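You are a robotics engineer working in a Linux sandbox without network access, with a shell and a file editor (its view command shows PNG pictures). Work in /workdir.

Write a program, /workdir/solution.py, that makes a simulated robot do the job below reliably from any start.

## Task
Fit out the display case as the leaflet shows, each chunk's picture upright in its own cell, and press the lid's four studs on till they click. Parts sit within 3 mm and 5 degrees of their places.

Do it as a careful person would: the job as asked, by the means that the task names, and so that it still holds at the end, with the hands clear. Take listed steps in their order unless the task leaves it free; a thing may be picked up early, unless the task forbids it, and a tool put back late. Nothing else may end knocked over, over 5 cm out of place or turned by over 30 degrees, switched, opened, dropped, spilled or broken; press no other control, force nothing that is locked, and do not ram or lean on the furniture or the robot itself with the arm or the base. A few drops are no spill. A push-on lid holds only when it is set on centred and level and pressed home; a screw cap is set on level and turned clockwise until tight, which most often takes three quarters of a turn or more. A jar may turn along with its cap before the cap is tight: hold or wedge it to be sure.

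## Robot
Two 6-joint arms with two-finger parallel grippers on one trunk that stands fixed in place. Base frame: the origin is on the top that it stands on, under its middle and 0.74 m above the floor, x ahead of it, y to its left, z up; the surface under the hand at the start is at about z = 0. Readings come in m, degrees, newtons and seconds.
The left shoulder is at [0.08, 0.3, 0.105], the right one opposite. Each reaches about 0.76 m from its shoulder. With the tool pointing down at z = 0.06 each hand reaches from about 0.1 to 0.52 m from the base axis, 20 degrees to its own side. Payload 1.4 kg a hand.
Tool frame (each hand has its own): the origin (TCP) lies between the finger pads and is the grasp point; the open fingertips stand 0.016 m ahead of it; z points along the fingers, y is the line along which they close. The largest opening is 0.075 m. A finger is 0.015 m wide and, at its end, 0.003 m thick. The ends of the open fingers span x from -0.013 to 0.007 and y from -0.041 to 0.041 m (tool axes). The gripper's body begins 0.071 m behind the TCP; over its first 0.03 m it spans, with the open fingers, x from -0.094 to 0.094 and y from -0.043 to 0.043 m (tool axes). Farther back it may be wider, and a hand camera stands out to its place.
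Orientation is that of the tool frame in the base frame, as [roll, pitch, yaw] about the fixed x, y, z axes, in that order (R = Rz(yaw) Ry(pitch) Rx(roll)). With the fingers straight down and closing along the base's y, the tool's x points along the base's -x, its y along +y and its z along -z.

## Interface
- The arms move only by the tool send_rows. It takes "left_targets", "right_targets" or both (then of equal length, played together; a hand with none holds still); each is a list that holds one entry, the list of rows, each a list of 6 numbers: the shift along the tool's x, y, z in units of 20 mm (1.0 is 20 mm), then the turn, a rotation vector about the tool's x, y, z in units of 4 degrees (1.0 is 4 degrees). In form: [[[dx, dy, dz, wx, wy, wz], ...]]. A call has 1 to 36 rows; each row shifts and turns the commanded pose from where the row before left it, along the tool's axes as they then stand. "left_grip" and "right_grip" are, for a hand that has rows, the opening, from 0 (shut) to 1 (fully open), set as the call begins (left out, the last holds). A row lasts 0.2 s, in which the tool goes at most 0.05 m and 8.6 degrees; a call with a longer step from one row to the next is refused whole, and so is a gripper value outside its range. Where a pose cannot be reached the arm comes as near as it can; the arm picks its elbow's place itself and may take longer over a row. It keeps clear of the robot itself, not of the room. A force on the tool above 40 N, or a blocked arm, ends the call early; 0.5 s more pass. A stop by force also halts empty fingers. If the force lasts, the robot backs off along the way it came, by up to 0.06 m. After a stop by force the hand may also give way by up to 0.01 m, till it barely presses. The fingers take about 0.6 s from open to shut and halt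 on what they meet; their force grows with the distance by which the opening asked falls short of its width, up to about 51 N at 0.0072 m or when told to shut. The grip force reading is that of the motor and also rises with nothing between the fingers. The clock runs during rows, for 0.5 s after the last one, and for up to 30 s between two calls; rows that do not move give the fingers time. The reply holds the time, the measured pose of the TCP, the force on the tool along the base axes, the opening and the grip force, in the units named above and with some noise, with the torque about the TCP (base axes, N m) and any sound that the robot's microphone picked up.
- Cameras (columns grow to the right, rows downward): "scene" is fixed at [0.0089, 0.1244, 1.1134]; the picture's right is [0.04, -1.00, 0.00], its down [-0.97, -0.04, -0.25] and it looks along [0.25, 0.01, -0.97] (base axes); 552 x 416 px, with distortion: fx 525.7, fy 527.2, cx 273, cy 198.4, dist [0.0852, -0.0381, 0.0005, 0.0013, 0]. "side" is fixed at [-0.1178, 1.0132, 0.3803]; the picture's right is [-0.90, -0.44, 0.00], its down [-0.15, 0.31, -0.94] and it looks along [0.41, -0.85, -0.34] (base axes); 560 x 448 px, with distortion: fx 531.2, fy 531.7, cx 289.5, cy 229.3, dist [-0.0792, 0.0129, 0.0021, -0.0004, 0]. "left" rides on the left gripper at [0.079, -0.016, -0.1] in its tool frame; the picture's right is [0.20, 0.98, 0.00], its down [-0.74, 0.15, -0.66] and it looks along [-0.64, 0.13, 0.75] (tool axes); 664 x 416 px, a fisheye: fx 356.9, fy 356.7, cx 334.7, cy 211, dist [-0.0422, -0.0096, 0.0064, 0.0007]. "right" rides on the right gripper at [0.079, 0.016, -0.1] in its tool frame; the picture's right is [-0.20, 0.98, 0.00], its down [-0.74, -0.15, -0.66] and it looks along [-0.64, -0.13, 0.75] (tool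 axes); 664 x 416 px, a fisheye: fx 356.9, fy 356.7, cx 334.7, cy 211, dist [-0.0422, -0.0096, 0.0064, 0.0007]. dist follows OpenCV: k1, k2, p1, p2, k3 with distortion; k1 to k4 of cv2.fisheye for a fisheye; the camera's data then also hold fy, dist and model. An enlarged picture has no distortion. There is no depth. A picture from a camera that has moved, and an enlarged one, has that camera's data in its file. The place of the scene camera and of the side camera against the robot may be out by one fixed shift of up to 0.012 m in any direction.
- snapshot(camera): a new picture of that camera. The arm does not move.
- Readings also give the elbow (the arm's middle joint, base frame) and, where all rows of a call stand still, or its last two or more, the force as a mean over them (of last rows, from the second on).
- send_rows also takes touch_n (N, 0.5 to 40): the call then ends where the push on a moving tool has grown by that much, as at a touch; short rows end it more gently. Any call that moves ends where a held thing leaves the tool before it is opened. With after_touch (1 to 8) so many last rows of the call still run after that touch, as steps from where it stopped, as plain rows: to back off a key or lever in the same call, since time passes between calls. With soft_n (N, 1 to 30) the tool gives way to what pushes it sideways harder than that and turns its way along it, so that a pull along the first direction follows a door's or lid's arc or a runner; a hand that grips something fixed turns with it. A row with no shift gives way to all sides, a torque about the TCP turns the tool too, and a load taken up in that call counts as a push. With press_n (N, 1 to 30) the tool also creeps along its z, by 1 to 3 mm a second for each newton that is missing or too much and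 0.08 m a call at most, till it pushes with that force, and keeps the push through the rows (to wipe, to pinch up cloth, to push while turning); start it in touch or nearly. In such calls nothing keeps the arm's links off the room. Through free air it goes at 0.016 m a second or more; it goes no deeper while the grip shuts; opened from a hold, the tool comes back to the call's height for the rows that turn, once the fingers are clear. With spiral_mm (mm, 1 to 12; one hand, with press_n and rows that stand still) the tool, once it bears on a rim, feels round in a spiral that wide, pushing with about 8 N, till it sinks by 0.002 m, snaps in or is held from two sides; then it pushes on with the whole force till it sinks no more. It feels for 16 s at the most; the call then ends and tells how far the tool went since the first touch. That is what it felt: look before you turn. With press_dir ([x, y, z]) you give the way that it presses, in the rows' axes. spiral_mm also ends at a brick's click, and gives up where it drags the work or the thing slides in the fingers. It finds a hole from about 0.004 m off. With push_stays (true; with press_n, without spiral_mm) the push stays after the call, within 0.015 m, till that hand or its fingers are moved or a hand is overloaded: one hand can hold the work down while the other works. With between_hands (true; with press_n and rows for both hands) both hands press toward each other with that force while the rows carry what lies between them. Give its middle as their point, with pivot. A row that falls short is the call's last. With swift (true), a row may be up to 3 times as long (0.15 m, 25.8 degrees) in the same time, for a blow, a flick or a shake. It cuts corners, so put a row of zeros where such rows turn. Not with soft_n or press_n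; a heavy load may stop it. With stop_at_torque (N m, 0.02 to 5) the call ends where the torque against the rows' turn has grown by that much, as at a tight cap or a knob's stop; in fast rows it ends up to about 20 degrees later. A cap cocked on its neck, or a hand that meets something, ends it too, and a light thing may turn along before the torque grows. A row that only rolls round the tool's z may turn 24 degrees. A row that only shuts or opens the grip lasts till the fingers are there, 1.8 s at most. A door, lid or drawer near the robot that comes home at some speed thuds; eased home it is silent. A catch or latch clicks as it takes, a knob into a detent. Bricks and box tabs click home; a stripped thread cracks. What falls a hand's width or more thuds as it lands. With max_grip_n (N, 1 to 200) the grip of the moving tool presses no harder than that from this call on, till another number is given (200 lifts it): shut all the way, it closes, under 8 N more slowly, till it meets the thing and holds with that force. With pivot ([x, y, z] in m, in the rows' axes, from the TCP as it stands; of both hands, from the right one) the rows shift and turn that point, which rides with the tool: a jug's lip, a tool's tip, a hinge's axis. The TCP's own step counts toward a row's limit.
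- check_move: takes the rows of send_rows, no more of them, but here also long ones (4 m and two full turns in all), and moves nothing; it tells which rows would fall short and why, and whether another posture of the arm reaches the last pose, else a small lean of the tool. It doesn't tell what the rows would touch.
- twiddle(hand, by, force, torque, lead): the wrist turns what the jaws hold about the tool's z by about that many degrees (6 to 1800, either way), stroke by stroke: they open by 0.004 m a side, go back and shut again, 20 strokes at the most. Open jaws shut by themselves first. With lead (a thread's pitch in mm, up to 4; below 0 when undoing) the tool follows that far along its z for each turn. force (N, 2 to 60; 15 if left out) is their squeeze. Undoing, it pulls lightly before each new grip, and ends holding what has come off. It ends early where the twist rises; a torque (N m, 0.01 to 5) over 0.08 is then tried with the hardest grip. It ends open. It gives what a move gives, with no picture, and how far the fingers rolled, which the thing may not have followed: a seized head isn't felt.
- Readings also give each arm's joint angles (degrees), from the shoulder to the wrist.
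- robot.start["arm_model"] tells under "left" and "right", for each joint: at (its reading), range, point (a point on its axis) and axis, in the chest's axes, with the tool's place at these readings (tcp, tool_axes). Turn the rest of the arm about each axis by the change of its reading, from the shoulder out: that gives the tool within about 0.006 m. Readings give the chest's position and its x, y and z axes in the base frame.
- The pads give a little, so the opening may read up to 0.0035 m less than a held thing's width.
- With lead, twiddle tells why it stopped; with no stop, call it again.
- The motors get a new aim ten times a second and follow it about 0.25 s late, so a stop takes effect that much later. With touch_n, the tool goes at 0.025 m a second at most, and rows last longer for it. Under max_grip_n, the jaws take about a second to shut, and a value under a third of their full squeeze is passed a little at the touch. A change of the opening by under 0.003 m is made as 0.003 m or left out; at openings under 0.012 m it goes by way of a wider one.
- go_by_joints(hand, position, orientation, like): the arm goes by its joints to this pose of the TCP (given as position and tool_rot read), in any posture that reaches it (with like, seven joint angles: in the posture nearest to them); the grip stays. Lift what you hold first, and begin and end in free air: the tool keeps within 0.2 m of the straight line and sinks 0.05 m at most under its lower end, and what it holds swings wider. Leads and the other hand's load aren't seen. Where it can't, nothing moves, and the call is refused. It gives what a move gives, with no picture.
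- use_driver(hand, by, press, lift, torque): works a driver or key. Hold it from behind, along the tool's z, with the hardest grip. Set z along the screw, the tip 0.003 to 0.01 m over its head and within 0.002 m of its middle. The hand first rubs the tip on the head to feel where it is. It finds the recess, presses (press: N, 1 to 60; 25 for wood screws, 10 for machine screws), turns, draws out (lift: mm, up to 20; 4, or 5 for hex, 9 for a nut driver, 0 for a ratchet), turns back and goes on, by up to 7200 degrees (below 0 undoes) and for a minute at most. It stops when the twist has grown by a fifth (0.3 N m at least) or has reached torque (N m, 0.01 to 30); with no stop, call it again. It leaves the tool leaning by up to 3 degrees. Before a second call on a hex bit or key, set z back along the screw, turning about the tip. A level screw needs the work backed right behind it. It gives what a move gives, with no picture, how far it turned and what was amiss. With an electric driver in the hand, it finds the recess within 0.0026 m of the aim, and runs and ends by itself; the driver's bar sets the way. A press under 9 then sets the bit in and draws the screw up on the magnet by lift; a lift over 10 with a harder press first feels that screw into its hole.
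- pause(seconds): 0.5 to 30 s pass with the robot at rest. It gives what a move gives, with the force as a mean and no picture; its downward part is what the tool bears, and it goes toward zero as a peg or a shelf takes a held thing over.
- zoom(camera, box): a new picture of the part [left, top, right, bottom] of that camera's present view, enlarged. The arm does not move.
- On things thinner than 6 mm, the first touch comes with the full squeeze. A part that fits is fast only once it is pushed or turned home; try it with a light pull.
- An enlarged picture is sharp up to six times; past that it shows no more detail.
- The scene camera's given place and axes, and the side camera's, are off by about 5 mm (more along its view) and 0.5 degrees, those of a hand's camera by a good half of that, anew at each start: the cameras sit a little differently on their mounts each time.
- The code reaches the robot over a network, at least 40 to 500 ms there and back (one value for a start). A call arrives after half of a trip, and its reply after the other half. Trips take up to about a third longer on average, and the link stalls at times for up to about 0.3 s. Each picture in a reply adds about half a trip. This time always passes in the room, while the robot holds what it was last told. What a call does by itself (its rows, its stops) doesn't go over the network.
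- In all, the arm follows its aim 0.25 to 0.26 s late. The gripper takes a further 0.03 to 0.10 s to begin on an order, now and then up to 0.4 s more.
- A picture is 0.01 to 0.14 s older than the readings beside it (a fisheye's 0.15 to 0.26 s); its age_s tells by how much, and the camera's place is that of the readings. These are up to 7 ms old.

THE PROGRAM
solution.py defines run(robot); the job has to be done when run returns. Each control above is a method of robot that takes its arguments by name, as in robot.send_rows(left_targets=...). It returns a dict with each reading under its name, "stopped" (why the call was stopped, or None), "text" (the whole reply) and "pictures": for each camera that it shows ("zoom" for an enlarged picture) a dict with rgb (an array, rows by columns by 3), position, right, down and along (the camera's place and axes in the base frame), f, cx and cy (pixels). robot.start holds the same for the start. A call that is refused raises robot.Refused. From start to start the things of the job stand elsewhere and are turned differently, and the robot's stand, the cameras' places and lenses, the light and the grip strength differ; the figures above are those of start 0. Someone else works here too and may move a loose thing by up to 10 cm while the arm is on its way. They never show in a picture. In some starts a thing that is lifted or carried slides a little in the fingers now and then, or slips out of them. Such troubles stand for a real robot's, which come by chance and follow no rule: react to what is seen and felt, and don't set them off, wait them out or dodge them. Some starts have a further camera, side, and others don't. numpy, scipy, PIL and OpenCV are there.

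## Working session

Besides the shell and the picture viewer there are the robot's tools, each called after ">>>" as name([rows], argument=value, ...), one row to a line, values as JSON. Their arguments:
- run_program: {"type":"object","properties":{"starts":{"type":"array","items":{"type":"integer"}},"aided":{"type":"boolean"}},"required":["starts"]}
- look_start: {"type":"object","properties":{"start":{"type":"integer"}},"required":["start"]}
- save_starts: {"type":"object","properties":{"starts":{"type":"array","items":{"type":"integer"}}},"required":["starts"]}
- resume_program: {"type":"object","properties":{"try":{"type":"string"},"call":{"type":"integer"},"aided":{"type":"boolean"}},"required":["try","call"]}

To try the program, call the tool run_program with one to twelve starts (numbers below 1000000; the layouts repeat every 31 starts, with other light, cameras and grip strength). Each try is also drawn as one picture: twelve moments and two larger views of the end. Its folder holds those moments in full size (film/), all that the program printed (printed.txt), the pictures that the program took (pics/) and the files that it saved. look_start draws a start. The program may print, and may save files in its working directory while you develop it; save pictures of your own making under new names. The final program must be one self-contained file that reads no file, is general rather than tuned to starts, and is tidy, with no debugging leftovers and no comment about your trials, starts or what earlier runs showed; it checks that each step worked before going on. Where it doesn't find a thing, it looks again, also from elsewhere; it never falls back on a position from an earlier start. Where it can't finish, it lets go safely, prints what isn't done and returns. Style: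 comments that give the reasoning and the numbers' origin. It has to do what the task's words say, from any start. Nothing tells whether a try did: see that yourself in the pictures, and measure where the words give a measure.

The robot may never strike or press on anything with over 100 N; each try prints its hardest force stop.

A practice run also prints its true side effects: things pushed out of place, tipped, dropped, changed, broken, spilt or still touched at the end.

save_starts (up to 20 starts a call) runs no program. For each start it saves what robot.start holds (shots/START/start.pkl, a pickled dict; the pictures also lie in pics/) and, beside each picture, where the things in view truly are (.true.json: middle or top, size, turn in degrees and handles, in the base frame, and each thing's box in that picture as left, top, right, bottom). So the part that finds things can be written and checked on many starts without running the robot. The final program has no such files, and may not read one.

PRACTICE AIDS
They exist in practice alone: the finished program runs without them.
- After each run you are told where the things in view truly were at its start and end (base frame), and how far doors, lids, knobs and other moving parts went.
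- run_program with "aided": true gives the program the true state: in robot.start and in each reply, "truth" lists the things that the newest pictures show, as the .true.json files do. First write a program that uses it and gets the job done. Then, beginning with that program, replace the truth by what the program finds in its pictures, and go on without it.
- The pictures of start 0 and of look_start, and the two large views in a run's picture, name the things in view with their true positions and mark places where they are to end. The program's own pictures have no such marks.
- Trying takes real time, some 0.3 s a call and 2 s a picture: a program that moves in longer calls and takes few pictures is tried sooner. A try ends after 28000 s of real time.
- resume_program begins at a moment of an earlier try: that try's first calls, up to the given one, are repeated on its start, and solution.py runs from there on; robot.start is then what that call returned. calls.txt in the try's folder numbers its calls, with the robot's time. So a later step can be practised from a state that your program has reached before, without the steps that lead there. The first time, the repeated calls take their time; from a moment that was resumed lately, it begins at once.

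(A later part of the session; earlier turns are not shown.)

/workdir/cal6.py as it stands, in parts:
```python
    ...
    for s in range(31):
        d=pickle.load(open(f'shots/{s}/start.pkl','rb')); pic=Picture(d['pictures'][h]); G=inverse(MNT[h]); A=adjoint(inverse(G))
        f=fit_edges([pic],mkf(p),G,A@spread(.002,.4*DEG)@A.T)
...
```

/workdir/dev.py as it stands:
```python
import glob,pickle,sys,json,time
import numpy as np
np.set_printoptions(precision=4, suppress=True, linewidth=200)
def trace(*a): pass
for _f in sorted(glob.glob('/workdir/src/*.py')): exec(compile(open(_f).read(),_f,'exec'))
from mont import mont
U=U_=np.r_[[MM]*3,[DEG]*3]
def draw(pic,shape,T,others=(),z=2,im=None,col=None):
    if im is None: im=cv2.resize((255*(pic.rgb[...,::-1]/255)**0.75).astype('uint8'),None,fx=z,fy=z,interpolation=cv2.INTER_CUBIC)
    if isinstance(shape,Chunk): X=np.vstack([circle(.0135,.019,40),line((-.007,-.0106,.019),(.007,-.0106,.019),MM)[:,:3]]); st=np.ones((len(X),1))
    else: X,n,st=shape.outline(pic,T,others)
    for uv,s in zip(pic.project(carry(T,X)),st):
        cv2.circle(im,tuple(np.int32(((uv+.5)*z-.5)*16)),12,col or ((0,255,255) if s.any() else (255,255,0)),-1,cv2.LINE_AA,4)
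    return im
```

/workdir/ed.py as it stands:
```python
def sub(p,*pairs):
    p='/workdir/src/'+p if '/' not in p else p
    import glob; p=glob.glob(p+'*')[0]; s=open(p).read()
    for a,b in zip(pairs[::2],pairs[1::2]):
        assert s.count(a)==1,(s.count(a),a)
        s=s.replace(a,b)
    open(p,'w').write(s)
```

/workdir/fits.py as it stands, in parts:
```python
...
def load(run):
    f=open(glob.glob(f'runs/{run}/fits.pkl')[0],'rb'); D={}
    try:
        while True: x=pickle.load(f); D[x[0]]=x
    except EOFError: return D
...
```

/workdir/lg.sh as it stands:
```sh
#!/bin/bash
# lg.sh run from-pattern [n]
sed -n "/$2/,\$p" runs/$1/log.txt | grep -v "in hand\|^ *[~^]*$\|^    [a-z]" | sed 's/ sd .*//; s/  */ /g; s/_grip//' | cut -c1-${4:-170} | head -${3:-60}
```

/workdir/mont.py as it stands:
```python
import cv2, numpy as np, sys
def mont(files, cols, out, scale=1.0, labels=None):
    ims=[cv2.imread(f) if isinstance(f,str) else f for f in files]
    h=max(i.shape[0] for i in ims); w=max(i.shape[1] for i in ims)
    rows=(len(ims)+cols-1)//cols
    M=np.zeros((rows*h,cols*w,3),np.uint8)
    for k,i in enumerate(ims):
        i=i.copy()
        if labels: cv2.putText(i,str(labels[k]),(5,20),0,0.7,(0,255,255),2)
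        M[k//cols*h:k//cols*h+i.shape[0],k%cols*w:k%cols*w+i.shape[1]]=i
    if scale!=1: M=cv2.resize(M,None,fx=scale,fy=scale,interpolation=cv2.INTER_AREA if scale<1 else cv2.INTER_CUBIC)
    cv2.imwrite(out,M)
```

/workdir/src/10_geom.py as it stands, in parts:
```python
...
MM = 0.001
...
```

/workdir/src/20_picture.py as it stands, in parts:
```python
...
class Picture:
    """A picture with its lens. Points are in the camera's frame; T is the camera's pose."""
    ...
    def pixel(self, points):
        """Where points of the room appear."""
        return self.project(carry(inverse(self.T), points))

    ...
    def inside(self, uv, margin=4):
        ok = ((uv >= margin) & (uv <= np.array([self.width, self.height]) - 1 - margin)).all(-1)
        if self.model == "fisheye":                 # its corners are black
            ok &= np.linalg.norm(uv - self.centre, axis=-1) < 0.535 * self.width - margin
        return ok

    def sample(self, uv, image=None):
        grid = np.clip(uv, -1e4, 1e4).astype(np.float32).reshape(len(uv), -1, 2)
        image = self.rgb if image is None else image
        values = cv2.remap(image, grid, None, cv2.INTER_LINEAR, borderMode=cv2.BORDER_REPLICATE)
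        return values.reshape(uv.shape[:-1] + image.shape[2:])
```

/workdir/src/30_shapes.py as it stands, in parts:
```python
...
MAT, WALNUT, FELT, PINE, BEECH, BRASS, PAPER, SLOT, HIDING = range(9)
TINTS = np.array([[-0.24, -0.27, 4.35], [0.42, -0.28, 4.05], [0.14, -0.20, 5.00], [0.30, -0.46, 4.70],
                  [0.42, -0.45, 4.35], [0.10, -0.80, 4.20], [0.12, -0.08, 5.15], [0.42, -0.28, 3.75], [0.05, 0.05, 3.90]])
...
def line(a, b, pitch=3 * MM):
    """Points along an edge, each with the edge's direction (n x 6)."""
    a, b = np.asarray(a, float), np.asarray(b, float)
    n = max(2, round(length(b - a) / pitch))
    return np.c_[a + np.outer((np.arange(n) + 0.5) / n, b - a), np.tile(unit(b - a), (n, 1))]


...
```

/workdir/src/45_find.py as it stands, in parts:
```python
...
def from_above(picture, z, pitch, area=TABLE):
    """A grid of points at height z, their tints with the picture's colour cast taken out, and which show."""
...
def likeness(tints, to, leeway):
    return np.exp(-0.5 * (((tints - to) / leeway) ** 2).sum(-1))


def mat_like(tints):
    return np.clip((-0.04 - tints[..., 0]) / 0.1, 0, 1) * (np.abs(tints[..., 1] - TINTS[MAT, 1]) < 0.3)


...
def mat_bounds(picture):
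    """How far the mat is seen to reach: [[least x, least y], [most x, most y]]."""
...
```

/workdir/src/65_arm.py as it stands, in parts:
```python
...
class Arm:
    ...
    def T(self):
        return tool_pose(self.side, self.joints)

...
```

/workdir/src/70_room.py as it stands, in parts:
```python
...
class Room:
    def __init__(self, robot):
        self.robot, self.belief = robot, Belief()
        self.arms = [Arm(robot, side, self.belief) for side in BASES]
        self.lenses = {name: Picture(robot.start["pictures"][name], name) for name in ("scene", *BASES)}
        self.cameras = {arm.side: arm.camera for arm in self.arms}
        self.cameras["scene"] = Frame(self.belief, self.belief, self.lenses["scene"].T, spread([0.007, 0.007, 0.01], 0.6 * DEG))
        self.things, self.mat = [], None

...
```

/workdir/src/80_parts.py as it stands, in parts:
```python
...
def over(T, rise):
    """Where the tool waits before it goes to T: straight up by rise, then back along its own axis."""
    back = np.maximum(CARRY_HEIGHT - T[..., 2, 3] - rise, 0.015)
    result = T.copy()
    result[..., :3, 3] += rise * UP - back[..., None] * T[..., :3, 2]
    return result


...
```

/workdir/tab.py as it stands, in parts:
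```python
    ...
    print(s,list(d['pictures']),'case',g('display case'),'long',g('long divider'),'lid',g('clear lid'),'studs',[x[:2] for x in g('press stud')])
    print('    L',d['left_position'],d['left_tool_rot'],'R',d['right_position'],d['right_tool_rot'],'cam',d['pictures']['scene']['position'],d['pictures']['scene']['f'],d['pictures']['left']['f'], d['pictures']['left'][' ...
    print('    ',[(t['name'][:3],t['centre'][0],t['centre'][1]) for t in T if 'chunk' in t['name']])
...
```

```bash
cd /workdir && for s in 12 14 15; do echo == $s; head -8 runs/022_start$s/log.txt | cut -c1-420; python - <<E
import pickle
d=pickle.load(open('runs/022_start$s/over.pkl','rb')) if $s!=15 else pickle.load(open('runs/022_start$s/state1.pkl','rb'))
print(d['mat'], d.get('q'))
E
done; python - <<E
import cv2,numpy as np
ims=[cv2.imread(f'shots/{s}/pics/000_scene.png') for s in (12,14,15)]
print([i.shape for i in ims])
ims=[cv2.resize(i,(552,416)) for i in ims]
cv2.imwrite('v/a.png',np.hstack(ims))
E
```

```text
== 12
  13  11   send l 15 {} [309.  300.5 170.9] F [0.04, -0.38, 0.34] gap 0.0752 
  15  12   send r 14 {} [ 283.3 -394.4  170.7] F [-1.3, 3.4, 1.0] gap 0.0716 stopped in row 13 (right hand): the force on the tool passed its limit at 44 N (the readings are from after the stop); the commanded pose is now the measured one stops so far: 1, the hardest at 44 N stopped in row 13 (right hand): the force on the tool passed its limit at 44 N (the readings are from after the stop); the commanded pose is now
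  16  13   send r 5 {} [ 304.8 -349.7  172.4] F [-0.1, -0.17, 0.67] gap 0.072  stops so far: 1, the hardest at 44 N
  30  23   fit#1 case scene 1 share 0.87 n 742 d [ 0.51 -4.15  0.21  0.17 -0.25 -0.75] sd [1.67 1.05 2.06 0.28 0.19 0.15]
  30  23   fit#2 case scene 1 share 0.29 n 245 d [-2.48 -8.05 -0.93  0.06 -0.04 -2.76] sd [1.65 3.15 3.35 0.37 0.43 0.43]
  35  23   fit#3 leaflet scene 1 share 0.63 n 138 d [ 0.97  4.42  0.3  -0.02 -0.04  0.11] sd [2.55 8.95 4.94 0.38 0.39 0.23]
  35  23   fit#4 leaflet scene 1 share 1.00 n 219 d [ 1.9  -0.91  5.93 -0.13 -0.77  1.09] sd [0.36 2.09 3.14 0.26 0.28 0.07]
  46  23   fit#5 rack scene 1 share 0.88 n 686 d [ 0.04 -7.58  1.34 -0.24  0.09  5.13] sd [1.54 0.97 2.25 0.24 0.26 0.14]
[[-0.072 -0.846]
 [ 0.78   0.782]] [array([-1.34936968e-03, -9.48372616e-01,  2.53758230e+00,  4.26613793e-01,
       -3.98330193e-03,  3.92736982e-03]), array([-0.19175389, -0.94594123,  2.53393688,  0.42441919,  0.01548695,
        0.0097962 ])]
== 14
  16  11   send l 24 {} [-99.6 489.7 171. ] F [0.22, 0.25, 0.93] gap 0.075 
  17  12   send r 24 {} [ 384.6 -366.9  152.6] F [-2.0, 2.2, -1.8] gap 0.071 stopped in row 6 (right hand): the force on the tool passed its limit at 43 N (the readings are from after the stop); the commanded pose is now the measured one the right forearm leant on something, up to 22 N stops so far: 1, the hardest at 43 N stopped in row 6 (right hand): the force on the tool passed its limit at 43 N (the readings are 
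  19  13   send r 13 {} [ 285.6 -172.7  167.9] F [0.0, -0.2, -1.4] gap 0.071 stopped in row 12 (right hand): the arm was blocked (forearm on something outside); the commanded pose is now the measured one the right forearm leant on something, up to 66 N hardest press of base, trunk or arm so far: 46 N stops so far: 2, the hardest at 43 N stopped in row 12 (right hand): the arm was blocked (forearm on something outside
  21  14   send r 6 {} [ 299.9 -235.2  173.5] F [0.16, -0.2, 1.12] gap 0.071  hardest press of base, trunk or arm so far: 46 N stops so far: 2, the hardest at 43 N
  36  24   fit#1 case scene 1 share 0.76 n 547 d [-0.66  0.15  6.43 -0.08  0.45  0.63] sd [0.57 0.38 2.38 0.56 0.46 0.15]
  37  24   fit#2 case scene 1 share 0.00 n 3 d [-0.28 -0.04 -0.04 -0.   -0.   -0.06] sd [ 4.43  8.08 12.54  0.58  0.58  2.11]
  46  24   fit#3 leaflet scene 1 share 0.99 n 218 d [ 2.7   0.93 14.36  0.05 -0.64 -0.57] sd [0.18 0.31 1.69 0.36 0.42 0.09]
  47  24   fit#4 leaflet scene 1 share 0.99 n 218 d [ 2.43 46.18 14.4   0.02 -0.64 -0.57] sd [0.18 0.32 1.7  0.36 0.42 0.09]
[[-0.076 -0.674]
 [ 0.784  0.79 ]] [array([ 2.27181041e+00, -9.60158413e-01,  2.54423729e+00,  4.24784348e-01,
        1.68891761e-03, -2.47912549e-03]), array([ 2.62670204e-01, -9.55970113e-01,  2.53495433e+00,  4.28144854e-01,
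       -2.21086017e-03, -1.84480078e-03])]
== 15
  15  11   send l 24 {} [-98.1 490.6 170.7] F [0.24, 0.59, 0.82] gap 0.0749 
  20  11 SETBACK#1 no room to fold the right arm @ survey overview park
  35  22   send l 17 {} [248.8 461.5 176.3] F [0.1, 0.26, 0.52] gap 0.0749 
  43  22 SETBACK#2 no room to fold the right arm @ survey overview park
  59  33   send l 17 {} [-99.1 490.8 173.8] F [0.12, 0.44, 0.72] gap 0.0749 
  69  33 SETBACK#3 no room to fold the right arm @ survey overview park
  86  44   send l 17 {} [250.9 464.6 175.9] F [-0.44, 0.45, 0.66] gap 0.0749 
  93  44 SETBACK#4 no room to fold the right arm @ survey overview park
[[-0.064 -0.398]
 [ 0.76   0.786]] None
[(416, 552, 3), (416, 552, 3), (416, 552, 3)]
```

View /workdir/v/a.png

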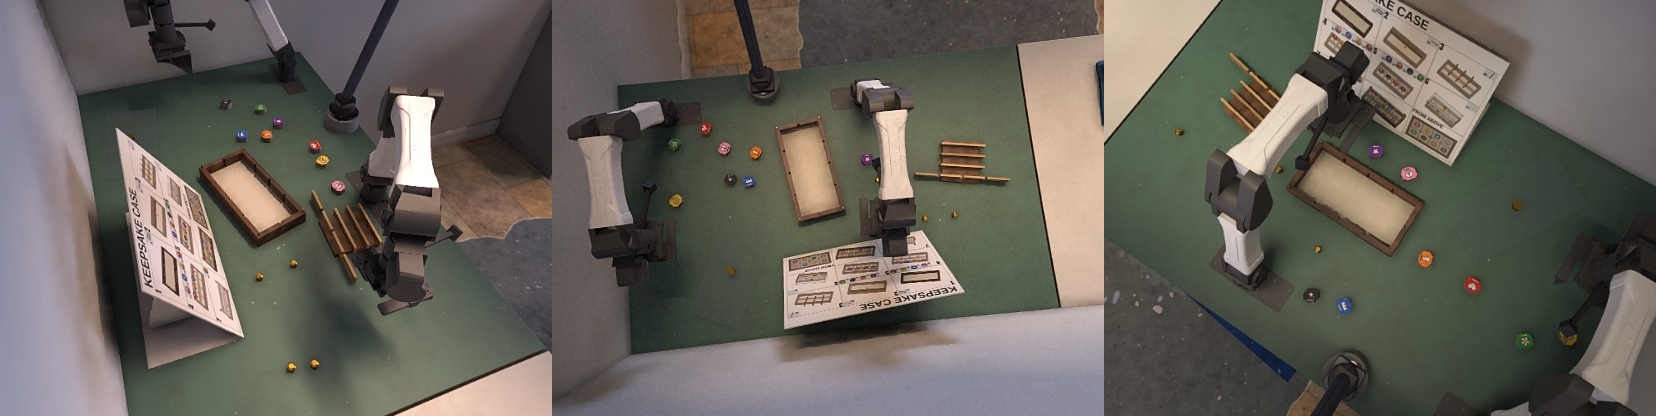

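```bash
cd /workdir && sed -n 1,50p src/45_find.py; cat > t2.py <<'E'
from dev import *
ims=[]
for s in range(31):
    st=pickle.load(open(f'shots/{s}/start.pkl','rb'))
    p=Picture(st['pictures']['scene'],'scene')
    b=mat_bounds(p); print(s,b.ravel().round(3), 'side' in st['pictures'], np.round(st['right_position'],3))
    xs=np.arange(0.95,-0.25,-0.005); ys=np.arange(0.1,-0.9,-0.005)
    P=np.stack(np.broadcast_arrays(xs[:,None],ys[None],0*xs[:,None]),-1).reshape(-1,3)
    uv=p.pixel(P); im=(p.sample(uv)*p.inside(uv)[:,None]).reshape(len(xs),len(ys),3)
    im=np.ascontiguousarray((255*(im[...,::-1]/255)**.7).astype('uint8'))
    c=int((0.1-b[0,1])/.005); cv2.line(im,(c,0),(c,30),(0,0,255),1); cv2.line(im,(100,210),(100,240),(0,255,255),1); cv2.putText(im,str(s),(3,15),0,.5,(0,255,255),1)
    ims.append(im)
ims.append(0*im)
cv2.imwrite('v/a.png',np.vstack([np.hstack(ims[k:k+8]) for k in range(0,32,8)]))
E
python t2.py
```

```text
# ---------------------------------------------------------------- finding things anywhere in a picture

TABLE = np.array([[-0.08, -0.85], [0.8, 0.9]])      # corners of all that the arms could reach


def mosaic(whole, tiles, scale=2.6):
    """One sharp picture from enlarged parts of a camera's view, each exposed like the whole view."""
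    result = copy.copy(whole)
    result.model, result.width, result.height = None, int(whole.width * scale), int(whole.height * scale)
    result.focal, result.centre = whole.focal * scale * 0.96, (whole.centre + 0.5) * scale - 0.5
    pixels = np.stack(np.meshgrid(np.arange(result.width), np.arange(result.height)), -1)
    uv = whole.project(result.rays(pixels))
    result.rgb = whole.sample(uv) * whole.inside(uv, 0)[..., None]
    for tile in tiles:
        corners = result.project(tile.rays([[2, 2], [tile.width - 2, tile.height - 2]]))
        (left, top), (right, bottom) = np.maximum(corners, 0).astype(int)
        part = slice(top, bottom), slice(left, right)
        sharp = tile.sample(tile.project(result.rays(pixels[part])))
        result.rgb[part] = sharp * np.median((result.rgb[part] + 1) / (sharp + 1), (0, 1))
    return result


def from_above(picture, z, pitch, area=TABLE):
    """A grid of points at height z, their tints with the picture's colour cast taken out, and which show."""
    x, y = (np.arange(low, high, pitch) for low, high in area.T)
    points = np.stack(np.broadcast_arrays(x[:, None], y[None], z), -1)
    uv = picture.pixel(points)
    some = tint(picture.rgb[::8, ::8]).reshape(-1, 3)
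    greenest = some[np.argsort(np.abs(some[:, :2] - TINTS[MAT, :2] + 0.1).sum(1))[:len(some) // 4]]
    tints, shows = tint(picture.sample(uv)) - np.median(greenest, 0), picture.inside(uv)
    # The light also changes from place to place; the mat round about tells how.
    weight = likeness(tints, 0, (0.07, 0.1, 0.6)) * shows
    sums = cv2.blur(np.dstack([tints * weight[..., None], weight]), (int(0.15 / pitch),) * 2)
    return points, tints - sums[..., :3] / (sums[..., 3:] + 0.03) + TINTS[MAT], shows


def likeness(tints, to, leeway):
    return np.exp(-0.5 * (((tints - to) / leeway) ** 2).sum(-1))


def mat_like(tints):
    return np.clip((-0.04 - tints[..., 0]) / 0.1, 0, 1) * (np.abs(tints[..., 1] - TINTS[MAT, 1]) < 0.3)


def not_mat(tints):
    return 1 - likeness(tints, TINTS[MAT], (0.11, 0.17, 0.9))


def wood_like(tints):
    return np.clip((tints[..., 0] - 0.08) / 0.15, 0, 1) * np.clip((-0.1 - tints[..., 1]) / 0.12, 0, 1)
0 [-0.044 -0.422  0.748  0.762] True [ 0.397 -0.298  0.131]Traceback (most recent call last):
  File "/workdir/t2.py", line 9, in <module>
    uv=p.pixel(P); im=(p.sample(uv)*p.inside(uv)[:,None]).reshape(len(xs),len(ys),3)
                       ~~~~~~~~^^^^
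  File "/workdir/src/20_picture.py", line 77, in sample
    values = cv2.remap(image, grid, None, cv2.INTER_LINEAR, borderMode=cv2.BORDER_REPLICATE)
cv2.error: OpenCV(4.12.0) /io/opencv/modules/imgproc/src/imgwarp.cpp:1713: error: (-215:Assertion failed) dst.cols < SHRT_MAX && dst.rows < SHRT_MAX && src.cols < SHRT_MAX && src.rows < SHRT_MAX in function 'remap'
```

View /workdir/v/a.png

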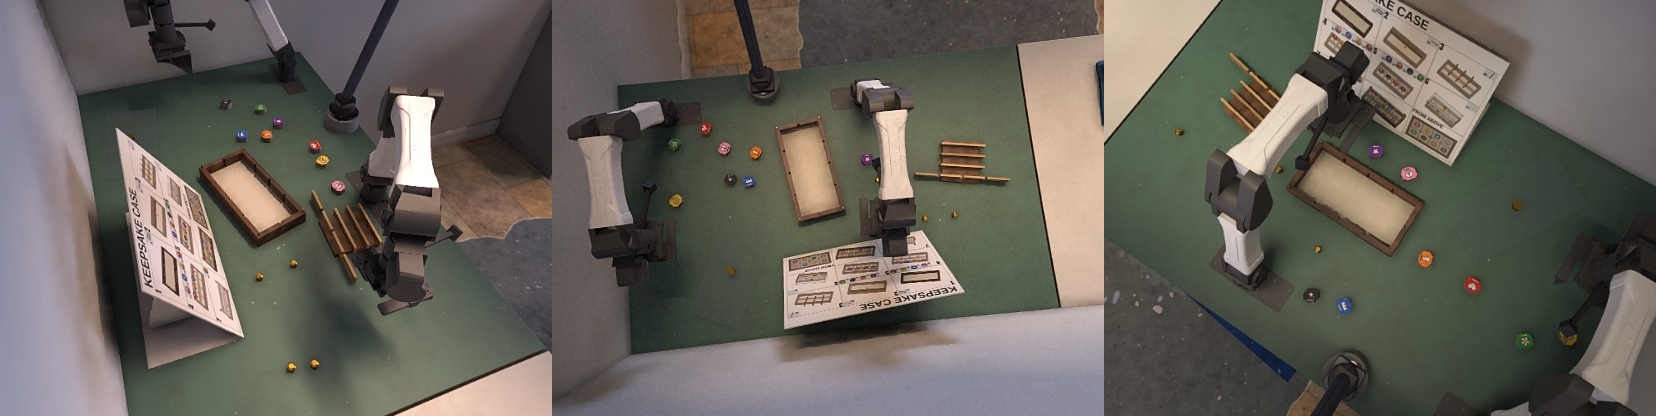

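```bash
cd /workdir && sed -i 's/,-1).reshape(-1,3)$/,-1)/; s/p.inside(uv)\[:,None\]/p.inside(uv)[...,None]/' t2.py && python t2.py | cut -c1-50 | paste - -
```

```text
0 [-0.044 -0.422  0.748  0.762] True [ 0.397 -0.29	1 [-0.048 -0.47   0.748  0.758] True [ 0.399 -0.29
2 [-0.076 -0.818  0.74   0.402] True [ 0.158 -0.54	3 [-0.072 -0.45   0.736  0.778] True [ 0.399 -0.29
4 [-0.044 -0.706  0.652  0.518] True [ 0.397 -0.29	5 [-0.056 -0.438  0.728  0.77 ] True [ 0.399 -0.29
6 [-0.08  -0.434  0.644  0.786] True [ 0.398 -0.29	7 [-0.028 -0.45   0.768  0.778] True [ 0.399 -0.29
8 [-0.04  -0.438  0.76   0.786] True [ 0.398 -0.29	9 [-0.032 -0.434  0.76   0.786] True [ 0.396 -0.29
10 [-0.06  -0.494  0.736  0.734] True [ 0.398 -0.2	11 [-0.06  -0.55   0.736  0.678] True [ 0.398 -0.2
12 [-0.072 -0.85   0.776  0.782] True [ 0.399 -0.2	13 [-0.064 -0.434  0.732  0.79 ] True [ 0.399 -0.2
14 [-0.076 -0.638  0.776  0.79 ] True [ 0.399 -0.2	15 [-0.044 -0.394  0.76   0.786] True [ 0.398 -0.2
16 [-0.036 -0.798  0.784  0.466] True [ 0.398 -0.2	17 [-0.08  -0.842  0.736  0.74 ] True [ 0.244 -0.4
18 [-0.06  -0.414  0.728  0.782] True [ 0.399 -0.2	19 [-0.048 -0.494  0.664  0.686] True [ 0.399 -0.2
20 [-0.04  -0.642  0.764  0.594] True [ 0.398 -0.2	21 [-0.048 -0.418  0.752  0.802] True [ 0.399 -0.2
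22 [-0.036 -0.738  0.76   0.818] True [ 0.399 -0.2	23 [-0.068 -0.41   0.748  0.798] True [ 0.398 -0.2
24 [-0.044 -0.638  0.76   0.602] True [ 0.4   -0.2	25 [-0.048 -0.446  0.748  0.774] True [ 0.399 -0.2
26 [-0.036 -0.446  0.756  0.77 ] True [ 0.398 -0.2	27 [-0.068 -0.55   0.724  0.678] True [ 0.399 -0.2
28 [-0.064 -0.434  0.732  0.79 ] True [ 0.397 -0.2	29 [-0.048 -0.442  0.752  0.786] True [ 0.398 -0.2
30 [-0.044 -0.438  0.74   0.778] True [ 0.396 -0.2	
```

View /workdir/v/a.png

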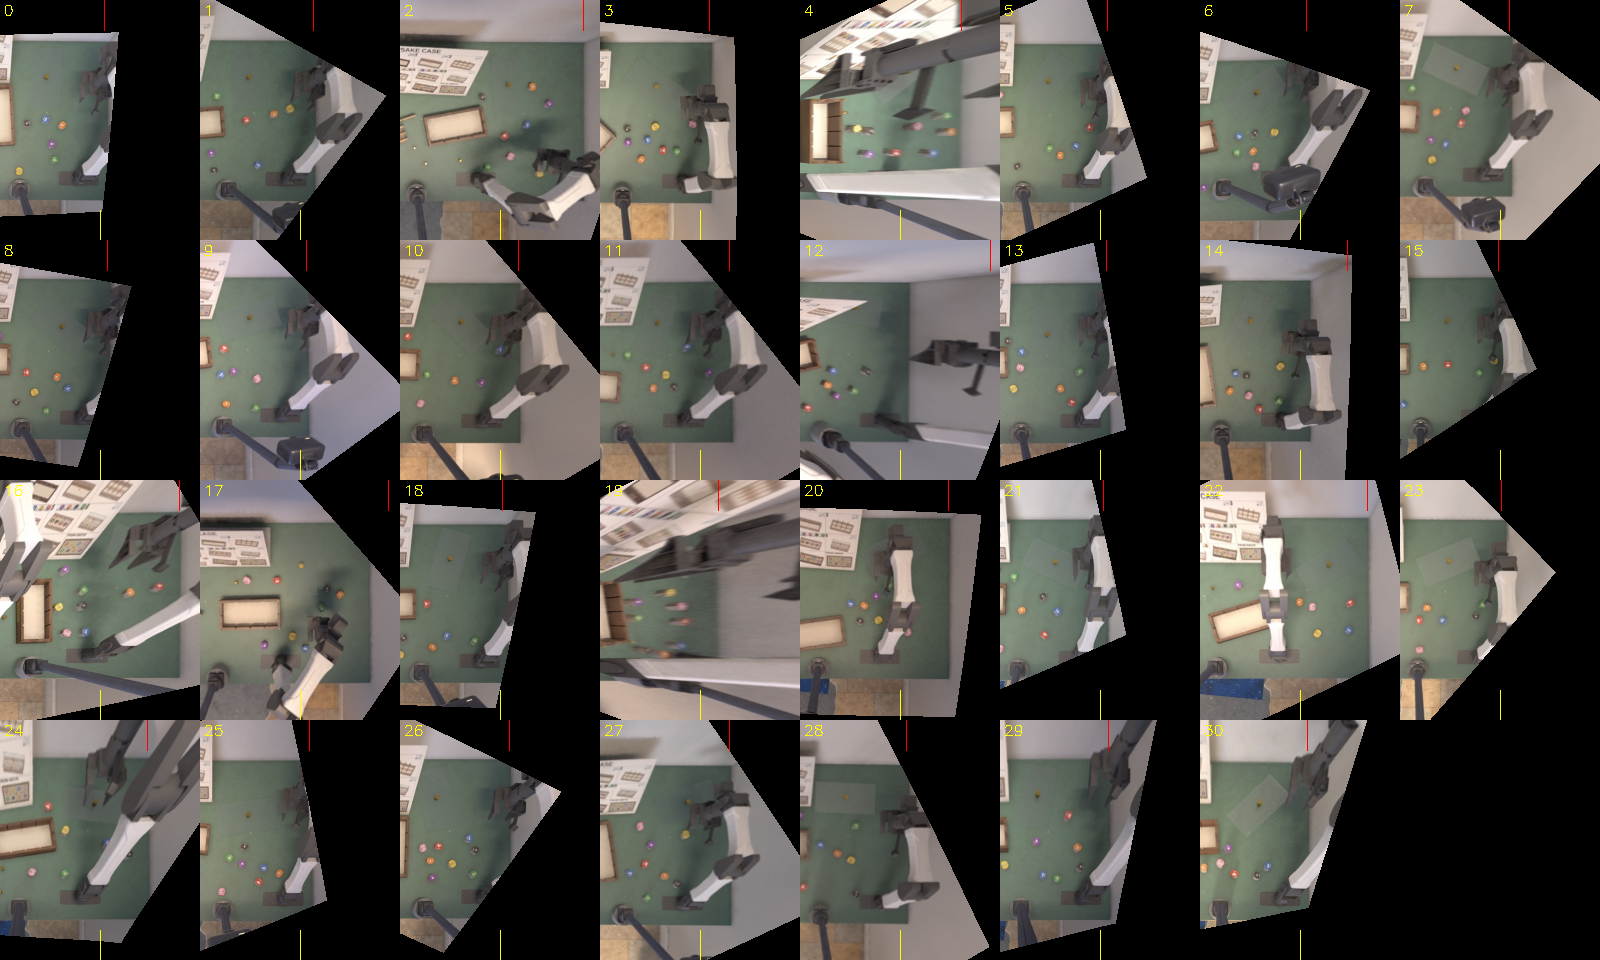

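```bash
cd /workdir && grep -n "def tint" -A6 src/20_picture.py; grep -n "^TINTS" -B3 -A5 src/30_shapes.py | cut -c1-200; cat > t2.py <<'E'
from dev import *
ims=[]
for s in (12,14,17,2,4,19,22,9):
    st=pickle.load(open(f'shots/{s}/start.pkl','rb'))
    p=Picture(st['pictures']['scene'],'scene')
    points, tints, shows = from_above(p, 0, 4 * MM)
    mat = shows & (mat_like(tints) > 0.5) & (tints[..., 1] < -0.1) & (tints[..., 2] > 3)
    o=cv2.morphologyEx(np.uint8(mat), cv2.MORPH_OPEN, np.ones((9, 9)))
    im=(p.sample(p.pixel(points))*shows[...,None])[...,::-1].astype('uint8').copy(); im[o>0,2]=200
    ims.append(im[::-1,::-1])
    n,lab=cv2.connectedComponents(o)
    for k in range(1,n): 
        if (lab==k).sum()>80: print(s,(lab==k).sum(),points[lab==k].mean(0)[:2].round(2),np.percentile(tints[lab==k],[10,50,90],0).T.round(2).tolist())
cv2.imwrite('v/a.png',np.vstack([np.hstack(ims[k:k+4]) for k in range(0,8,4)]))
E
python t2.py
```

```text
3:def tint(rgb):
4-    """Log red/green, log blue/green and log brightness: the light shifts these, but
5-    leaves the step between two neighbouring materials nearly the same."""
6-    v = np.log(np.maximum(rgb, 0) + 6.0)
7-    return np.stack([v[..., 0] - v[..., 1], v[..., 2] - v[..., 1], np.log(rgb.mean(-1) + 6.0)], -1)
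8-
9-
2-
3-# Typical tint() of each material, sampled from enlarged pictures. Edges next to HIDING are not used.
4-MAT, WALNUT, FELT, PINE, BEECH, BRASS, PAPER, SLOT, HIDING = range(9)
5:TINTS = np.array([[-0.24, -0.27, 4.35], [0.42, -0.28, 4.05], [0.14, -0.20, 5.00], [0.30, -0.46, 4.70],
6-                  [0.42, -0.45, 4.35], [0.10, -0.80, 4.20], [0.12, -0.08, 5.15], [0.42, -0.28, 3.75], [0.05, 0.05, 3.90]])
7-# Behind the lid's sheet all is a dull grey, from which only the mat and the wood's top faces differ, by this much.
8-HAZY = np.zeros_like(TINTS)
9-HAZY[[MAT, WALNUT, PINE]] = [-0.07, -0.02, 0.1], [0.08, -0.02, 0.0], [0.1, -0.12, 0.2]
10-
12 40466 [0.33 0.11] [[-0.27, -0.24, -0.21], [-0.28, -0.27, -0.23], [4.13, 4.34, 4.42]]
12 111 [-0.07  0.29] [[-0.18, -0.17, -0.15], [-0.18, -0.16, -0.14], [5.21, 5.28, 5.3]]
12 7249 [ 0.16 -0.67] [[-0.13, -0.12, -0.11], [-0.14, -0.13, -0.12], [4.39, 4.49, 4.52]]
12 81 [ 0.36 -0.51] [[-0.14, -0.12, -0.11], [-0.21, -0.17, -0.14], [3.12, 3.42, 3.73]]
12 7063 [ 0.62 -0.68] [[-0.12, -0.11, -0.1], [-0.16, -0.15, -0.13], [4.34, 4.41, 4.46]]
12 97 [ 0.78 -0.51] [[-0.12, -0.11, -0.09], [-0.13, -0.12, -0.11], [4.79, 4.86, 4.97]]
14 44911 [0.33 0.18] [[-0.27, -0.24, -0.21], [-0.28, -0.27, -0.23], [4.16, 4.35, 4.4]]
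14 3199 [ 0.6  -0.58] [[-0.13, -0.11, -0.1], [-0.15, -0.13, -0.12], [4.37, 4.43, 4.46]]
17 42952 [ 0.32 -0.14] [[-0.26, -0.24, -0.2], [-0.28, -0.27, -0.23], [4.22, 4.37, 4.43]]
17 824 [0.16 0.72] [[-0.15, -0.13, -0.1], [-0.22, -0.21, -0.2], [5.14, 5.22, 5.28]]
17 99 [ 0.13 -0.47] [[-0.25, -0.21, -0.11], [-0.29, -0.26, -0.19], [3.66, 4.41, 4.47]]
17 109 [ 0.18 -0.83] [[-0.12, -0.12, -0.11], [-0.12, -0.11, -0.1], [4.54, 4.55, 4.67]]
17 212 [ 0.25 -0.83] [[-0.12, -0.12, -0.11], [-0.12, -0.11, -0.11], [4.54, 4.55, 4.64]]
17 290 [ 0.36 -0.83] [[-0.13, -0.12, -0.11], [-0.12, -0.12, -0.11], [4.56, 4.56, 4.72]]
2 39697 [ 0.31 -0.26] [[-0.26, -0.24, -0.21], [-0.29, -0.27, -0.24], [4.21, 4.35, 4.41]]
4 28676 [ 0.31 -0.06] [[-0.25, -0.24, -0.18], [-0.28, -0.27, -0.24], [4.23, 4.35, 4.4]]
19 15301 [0.22 0.44] [[-0.26, -0.24, -0.22], [-0.28, -0.27, -0.25], [4.27, 4.35, 4.39]]
19 9320 [ 0.29 -0.28] [[-0.26, -0.23, -0.16], [-0.28, -0.26, -0.23], [4.26, 4.32, 4.38]]
19 1242 [0.48 0.11] [[-0.26, -0.24, -0.18], [-0.29, -0.27, -0.23], [4.1, 4.36, 4.41]]
19 320 [ 0.65 -0.36] [[-0.25, -0.19, -0.12], [-0.25, -0.23, -0.2], [4.04, 4.2, 4.3]]
22 42574 [ 0.34 -0.17] [[-0.26, -0.24, -0.21], [-0.28, -0.27, -0.24], [4.27, 4.35, 4.4]]
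22 81 [0.2  0.59] [[-0.12, -0.1, -0.09], [-0.22, -0.21, -0.2], [5.08, 5.09, 5.11]]
22 649 [0.43 0.54] [[-0.15, -0.14, -0.12], [-0.2, -0.2, -0.18], [4.91, 4.99, 5.02]]
22 2732 [0.51 0.72] [[-0.19, -0.17, -0.15], [-0.24, -0.2, -0.11], [4.78, 4.89, 5.04]]
22 409 [ 0.62 -0.26] [[-0.16, -0.14, -0.12], [-0.17, -0.14, -0.11], [5.09, 5.32, 5.45]]
9 41789 [0.35 0.15] [[-0.26, -0.24, -0.22], [-0.28, -0.27, -0.22], [4.17, 4.35, 4.38]]
9 140 [0.47 0.29] [[-0.26, -0.24, -0.15], [-0.31, -0.29, -0.19], [4.23, 4.31, 4.35]]
```

View /workdir/v/a.png

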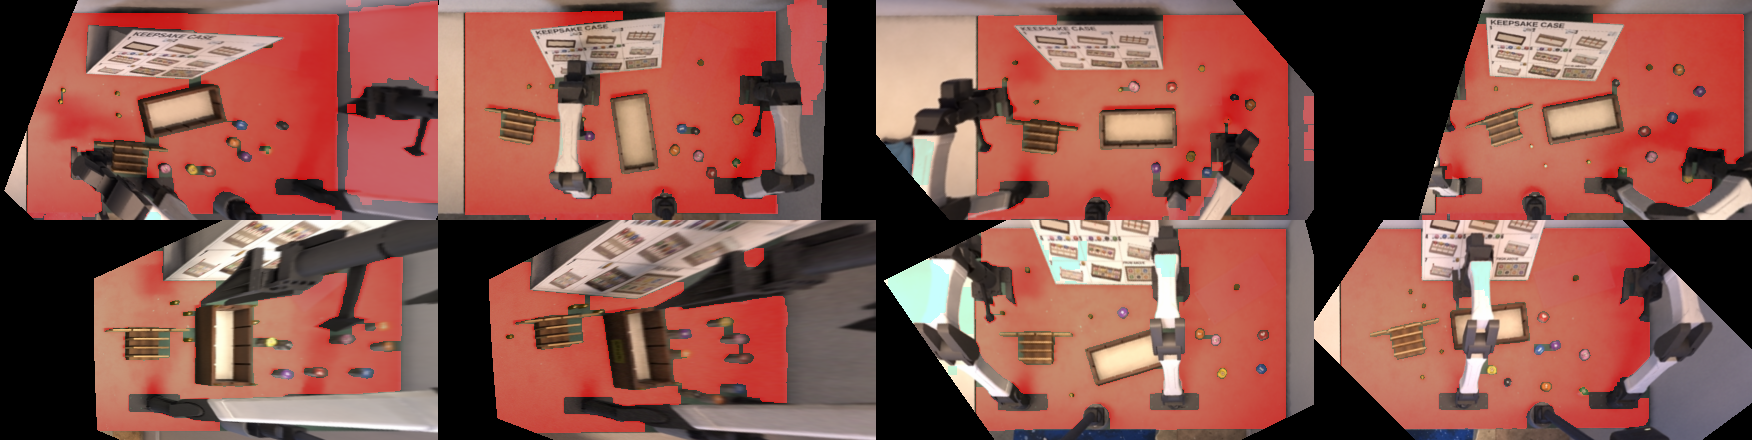

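```bash
cd /workdir && python - <<'E'
from ed import sub
sub('45','''    mat = shows & (mat_like(tints) > 0.5) & (tints[..., 1] < -0.1) & (tints[..., 2] > 3)
''','''    mat = shows & (likeness(tints, TINTS[MAT], (0.06, 0.06, 0.3)) > 0.4)
''','''    return np.array([np.percentile(seen, 0.3, 0), np.percentile(seen, 99.7, 0)])''',
'''    feet = [0, -0.43]           # where its edge is hidden, it at least reaches past the right arm's foot plate
    return np.array([np.minimum(np.percentile(seen, 0.3, 0), feet), np.percentile(seen, 99.7, 0)])''')
E
cat > t2.py <<'E'
from dev import *
for s in range(31):
    st=pickle.load(open(f'shots/{s}/start.pkl','rb'))
    print(s,mat_bounds(Picture(st['pictures']['scene'],'scene')).ravel().round(2),end='; ')
E
python t2.py; echo; ./lg.sh 022_start22 "plan long" 75 150 | grep -v "fit#"
```

```text
0 [-0.04 -0.43  0.74  0.76]; 1 [-0.04 -0.46  0.74  0.75]; 2 [-0.05 -0.81  0.74  0.39]; 3 [-0.06 -0.45  0.74  0.78]; 4 [-0.04 -0.69  0.65  0.52]; 5 [-0.05 -0.43  0.72  0.77]; 6 [-0.08 -0.43  0.64  0.79]; 7 [-0.03 -0.45  0.76  0.78]; 8 [-0.04 -0.43  0.76  0.79]; 9 [-0.03 -0.43  0.76  0.79]; 10 [-0.06 -0.49  0.73  0.73]; 11 [-0.06 -0.55  0.73  0.68]; 12 [-0.05 -0.44  0.74  0.78]; 13 [-0.06 -0.43  0.73  0.79]; 14 [-0.05 -0.43  0.74  0.79]; 15 [-0.04 -0.43  0.76  0.79]; 16 [-0.03 -0.79  0.78  0.47]; 17 [-0.06 -0.74  0.73  0.49]; 18 [-0.06 -0.43  0.72  0.78]; 19 [-0.05 -0.47  0.65  0.69]; 20 [-0.04 -0.64  0.76  0.59]; 21 [-0.04 -0.43  0.75  0.8 ]; 22 [-0.04 -0.73  0.76  0.49]; 23 [-0.04 -0.43  0.75  0.8 ]; 24 [-0.04 -0.64  0.76  0.6 ]; 25 [-0.05 -0.44  0.74  0.77]; 26 [-0.03 -0.43  0.75  0.77]; 27 [-0.07 -0.55  0.72  0.67]; 28 [-0.06 -0.43  0.73  0.79]; 29 [-0.04 -0.44  0.75  0.79]; 30 [-0.04 -0.43  0.74  0.77]; 
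 223 24 plan long divider at [0.32 0.24 0. ] cost 0.70 direct 0.70 left tilt 15 None
 227 25 send r 21 {} [ 306.8 -337.7 176.9] F [-0.34, 0.16, 0.5] gap 0.0749 
 231 26 send l 35 {'left': 0.27} [317.7 239.1 104.5] F [-1.25, -0.05, -0.61] gap 0.0202 
 235 28 send l 7 {} [316.9 221.6 54. ] F [-1.07, 0.48, -0.07] gap 0.0202 
 238 30 send l 7 {} [319.7 220. 30.4] F [0.18, 0.12, 0.42] gap 0.0202 
 238 30 at grasp [-0.69 0.69 0.32 -0.05 0.44 0.01]
 240 31 send l 5 {'left': 0.0} [320.1 220.3 30.3] F [-1.29, -0.12, -0.03] gap 0.005 
 243 32 send l 10 {} [323.1 234.1 100. ] F [-0.89, 0.18, -1.11] gap 0.005 
 248 33 send l 13 {} [ 231. -117.6 104.7] F [-1.07, 2.53, -1.49] gap 0.005 
 253 35 send l 16 {} [ 242.2 -123. 70.6] F [0.4, -1.1, 0.7] gap 0.005 
 255 36 line up [-1.47 0.52 32.51 0.35 0.57 0.61] 1.9842436146223184
 258 37 send l 14 {} [ 242.4 -125.8 73.1] F [0.6, -1.4, 0.3] gap 0.005 
 259 38 line up [ 1.5 -0.11 34.98 0.36 -0.07 -0.11] 1.5024964108787398
 263 39 send l 14 {} [ 241.1 -125.1 73.2] F [-0.4, -0.1, -0.8] gap 0.005 
 264 40 line up [ 0.39 -1.27 35.24 0.14 0.03 0.09] 1.5560006856625883
 268 41 send l 14 {} [ 242.7 -124.3 70.7] F [0.6, -1.1, -0.1] gap 0.005 
 269 42 line up [-0.07 0.09 32.51 0.11 -0.01 0.05] 0.20314268238803618
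 271 43 send l 4 {} [ 242.5 -123.5 67.7] F [1.47, -2.98, -0.03] gap 0.005 
 280 44 send l 36 {} [ 243.4 -126.1 62.5] F [1.2, -1.0, 1.4] gap 0.005 
 280 44 shallow [ 2.06 0. 24.23 -0.03 -0.42 0.11]
 286 45 send l 21 {'press_n': 5} [ 243.8 -126.4 52.7] F [-0.46, 0.51, 5.57] gap 0.005 
 288 46 after wiggle [ 3.83 0.2 13.51 0.07 -2.14 0.19]
 291 47 send l 9 {} [ 247.3 -122.1 84.2] F [-1.41, 2.69, -1.18] gap 0.005 
 296 48 send l 15 {'press_n': 6} [ 245.9 -120. 65.6] F [0.9, -2.05, 3.34] gap 0.005 
 296 48 level [-3.31 -1.95 -1.56 -0.09 1.23 -0.04]
 297 49 send l 4 {} [ 247.9 -122.8 70.2] F [-1.64, 2.56, -1.14] gap 0.005 
 301 50 send l 14 {} [ 242.8 -122. 69.2] F [0.2, 0.0, -1.0] gap 0.005 
 302 51 line up [-2.88 1.16 31.11 0.14 1.1 -0.34] 2.9224624063970692
 306 52 send l 14 {} [ 242.6 -125.6 73.1] F [0.5, -1.0, 0.3] gap 0.005 
 307 53 line up [ 1.1 -0.31 34.79 -0.03 -0.01 0.16] 1.1127626192180273
 309 54 send l 4 {} [ 241.6 -123.9 68.1] F [1.24, -3.16, 0.47] gap 0.005 
 318 55 send l 36 {} [ 243.9 -127. 62.6] F [0.6, -3.0, 3.1] gap 0.005 
 318 55 shallow [ 3.06 0.4 24.29 0.04 -0.61 0.17]
 324 56 send l 21 {'press_n': 5} [ 244.3 -126.8 53.1] F [-0.44, 0.61, 6.05] gap 0.005 
 326 57 after wiggle [ 4.4 0.11 13.63 -0.02 -1.99 0.26]
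 329 58 send l 9 {} [ 246.6 -120.1 85.1] F [-1.41, 3.16, -1.31] gap 0.005 
 333 59 send l 15 {'press_n': 6} [ 245.7 -117.8 63.6] F [0.99, -2.62, 2.47] gap 0.005 
 333 59 level [-5.37 -1.81 -3.6 -0.07 1.35 -0.05]
 334 60 send l 4 {} [ 246.8 -120.3 69.3] F [-0.75, 1.4, -0.73] gap 0.005 
 338 61 send l 14 {} [ 243.5 -123.3 68.7] F [1.0, -1.1, -0.5] gap 0.005 
 339 62 line up [-1.77 1.7 30.82 0.15 1.27 -0.09] 1.9135888913084467
 342 63 send l 14 {} [ 242.1 -124.6 71.9] F [0.1, -0.8, -0.6] gap 0.005 
 343 64 line up [-0.22 -1.59 33.85 -0.15 0.66 -0.03] 1.6694824060923914
 347 65 send l 14 {} [ 243. -124.2 71.5] F [1.6, -3.3, 0.0] gap 0.005 
 348 66 line up [-0.48 0.35 33.21 0.25 0.19 0.03] 0.4832276258806001
 349 67 send l 4 {} [ 243.7 -124.1 69.2] F [0.96, -2.56, 0.09] gap 0.005 
 358 68 send l 36 {} [ 245.1 -129.2 63.5] F [0.1, -1.1, 1.7] gap 0.005 
```

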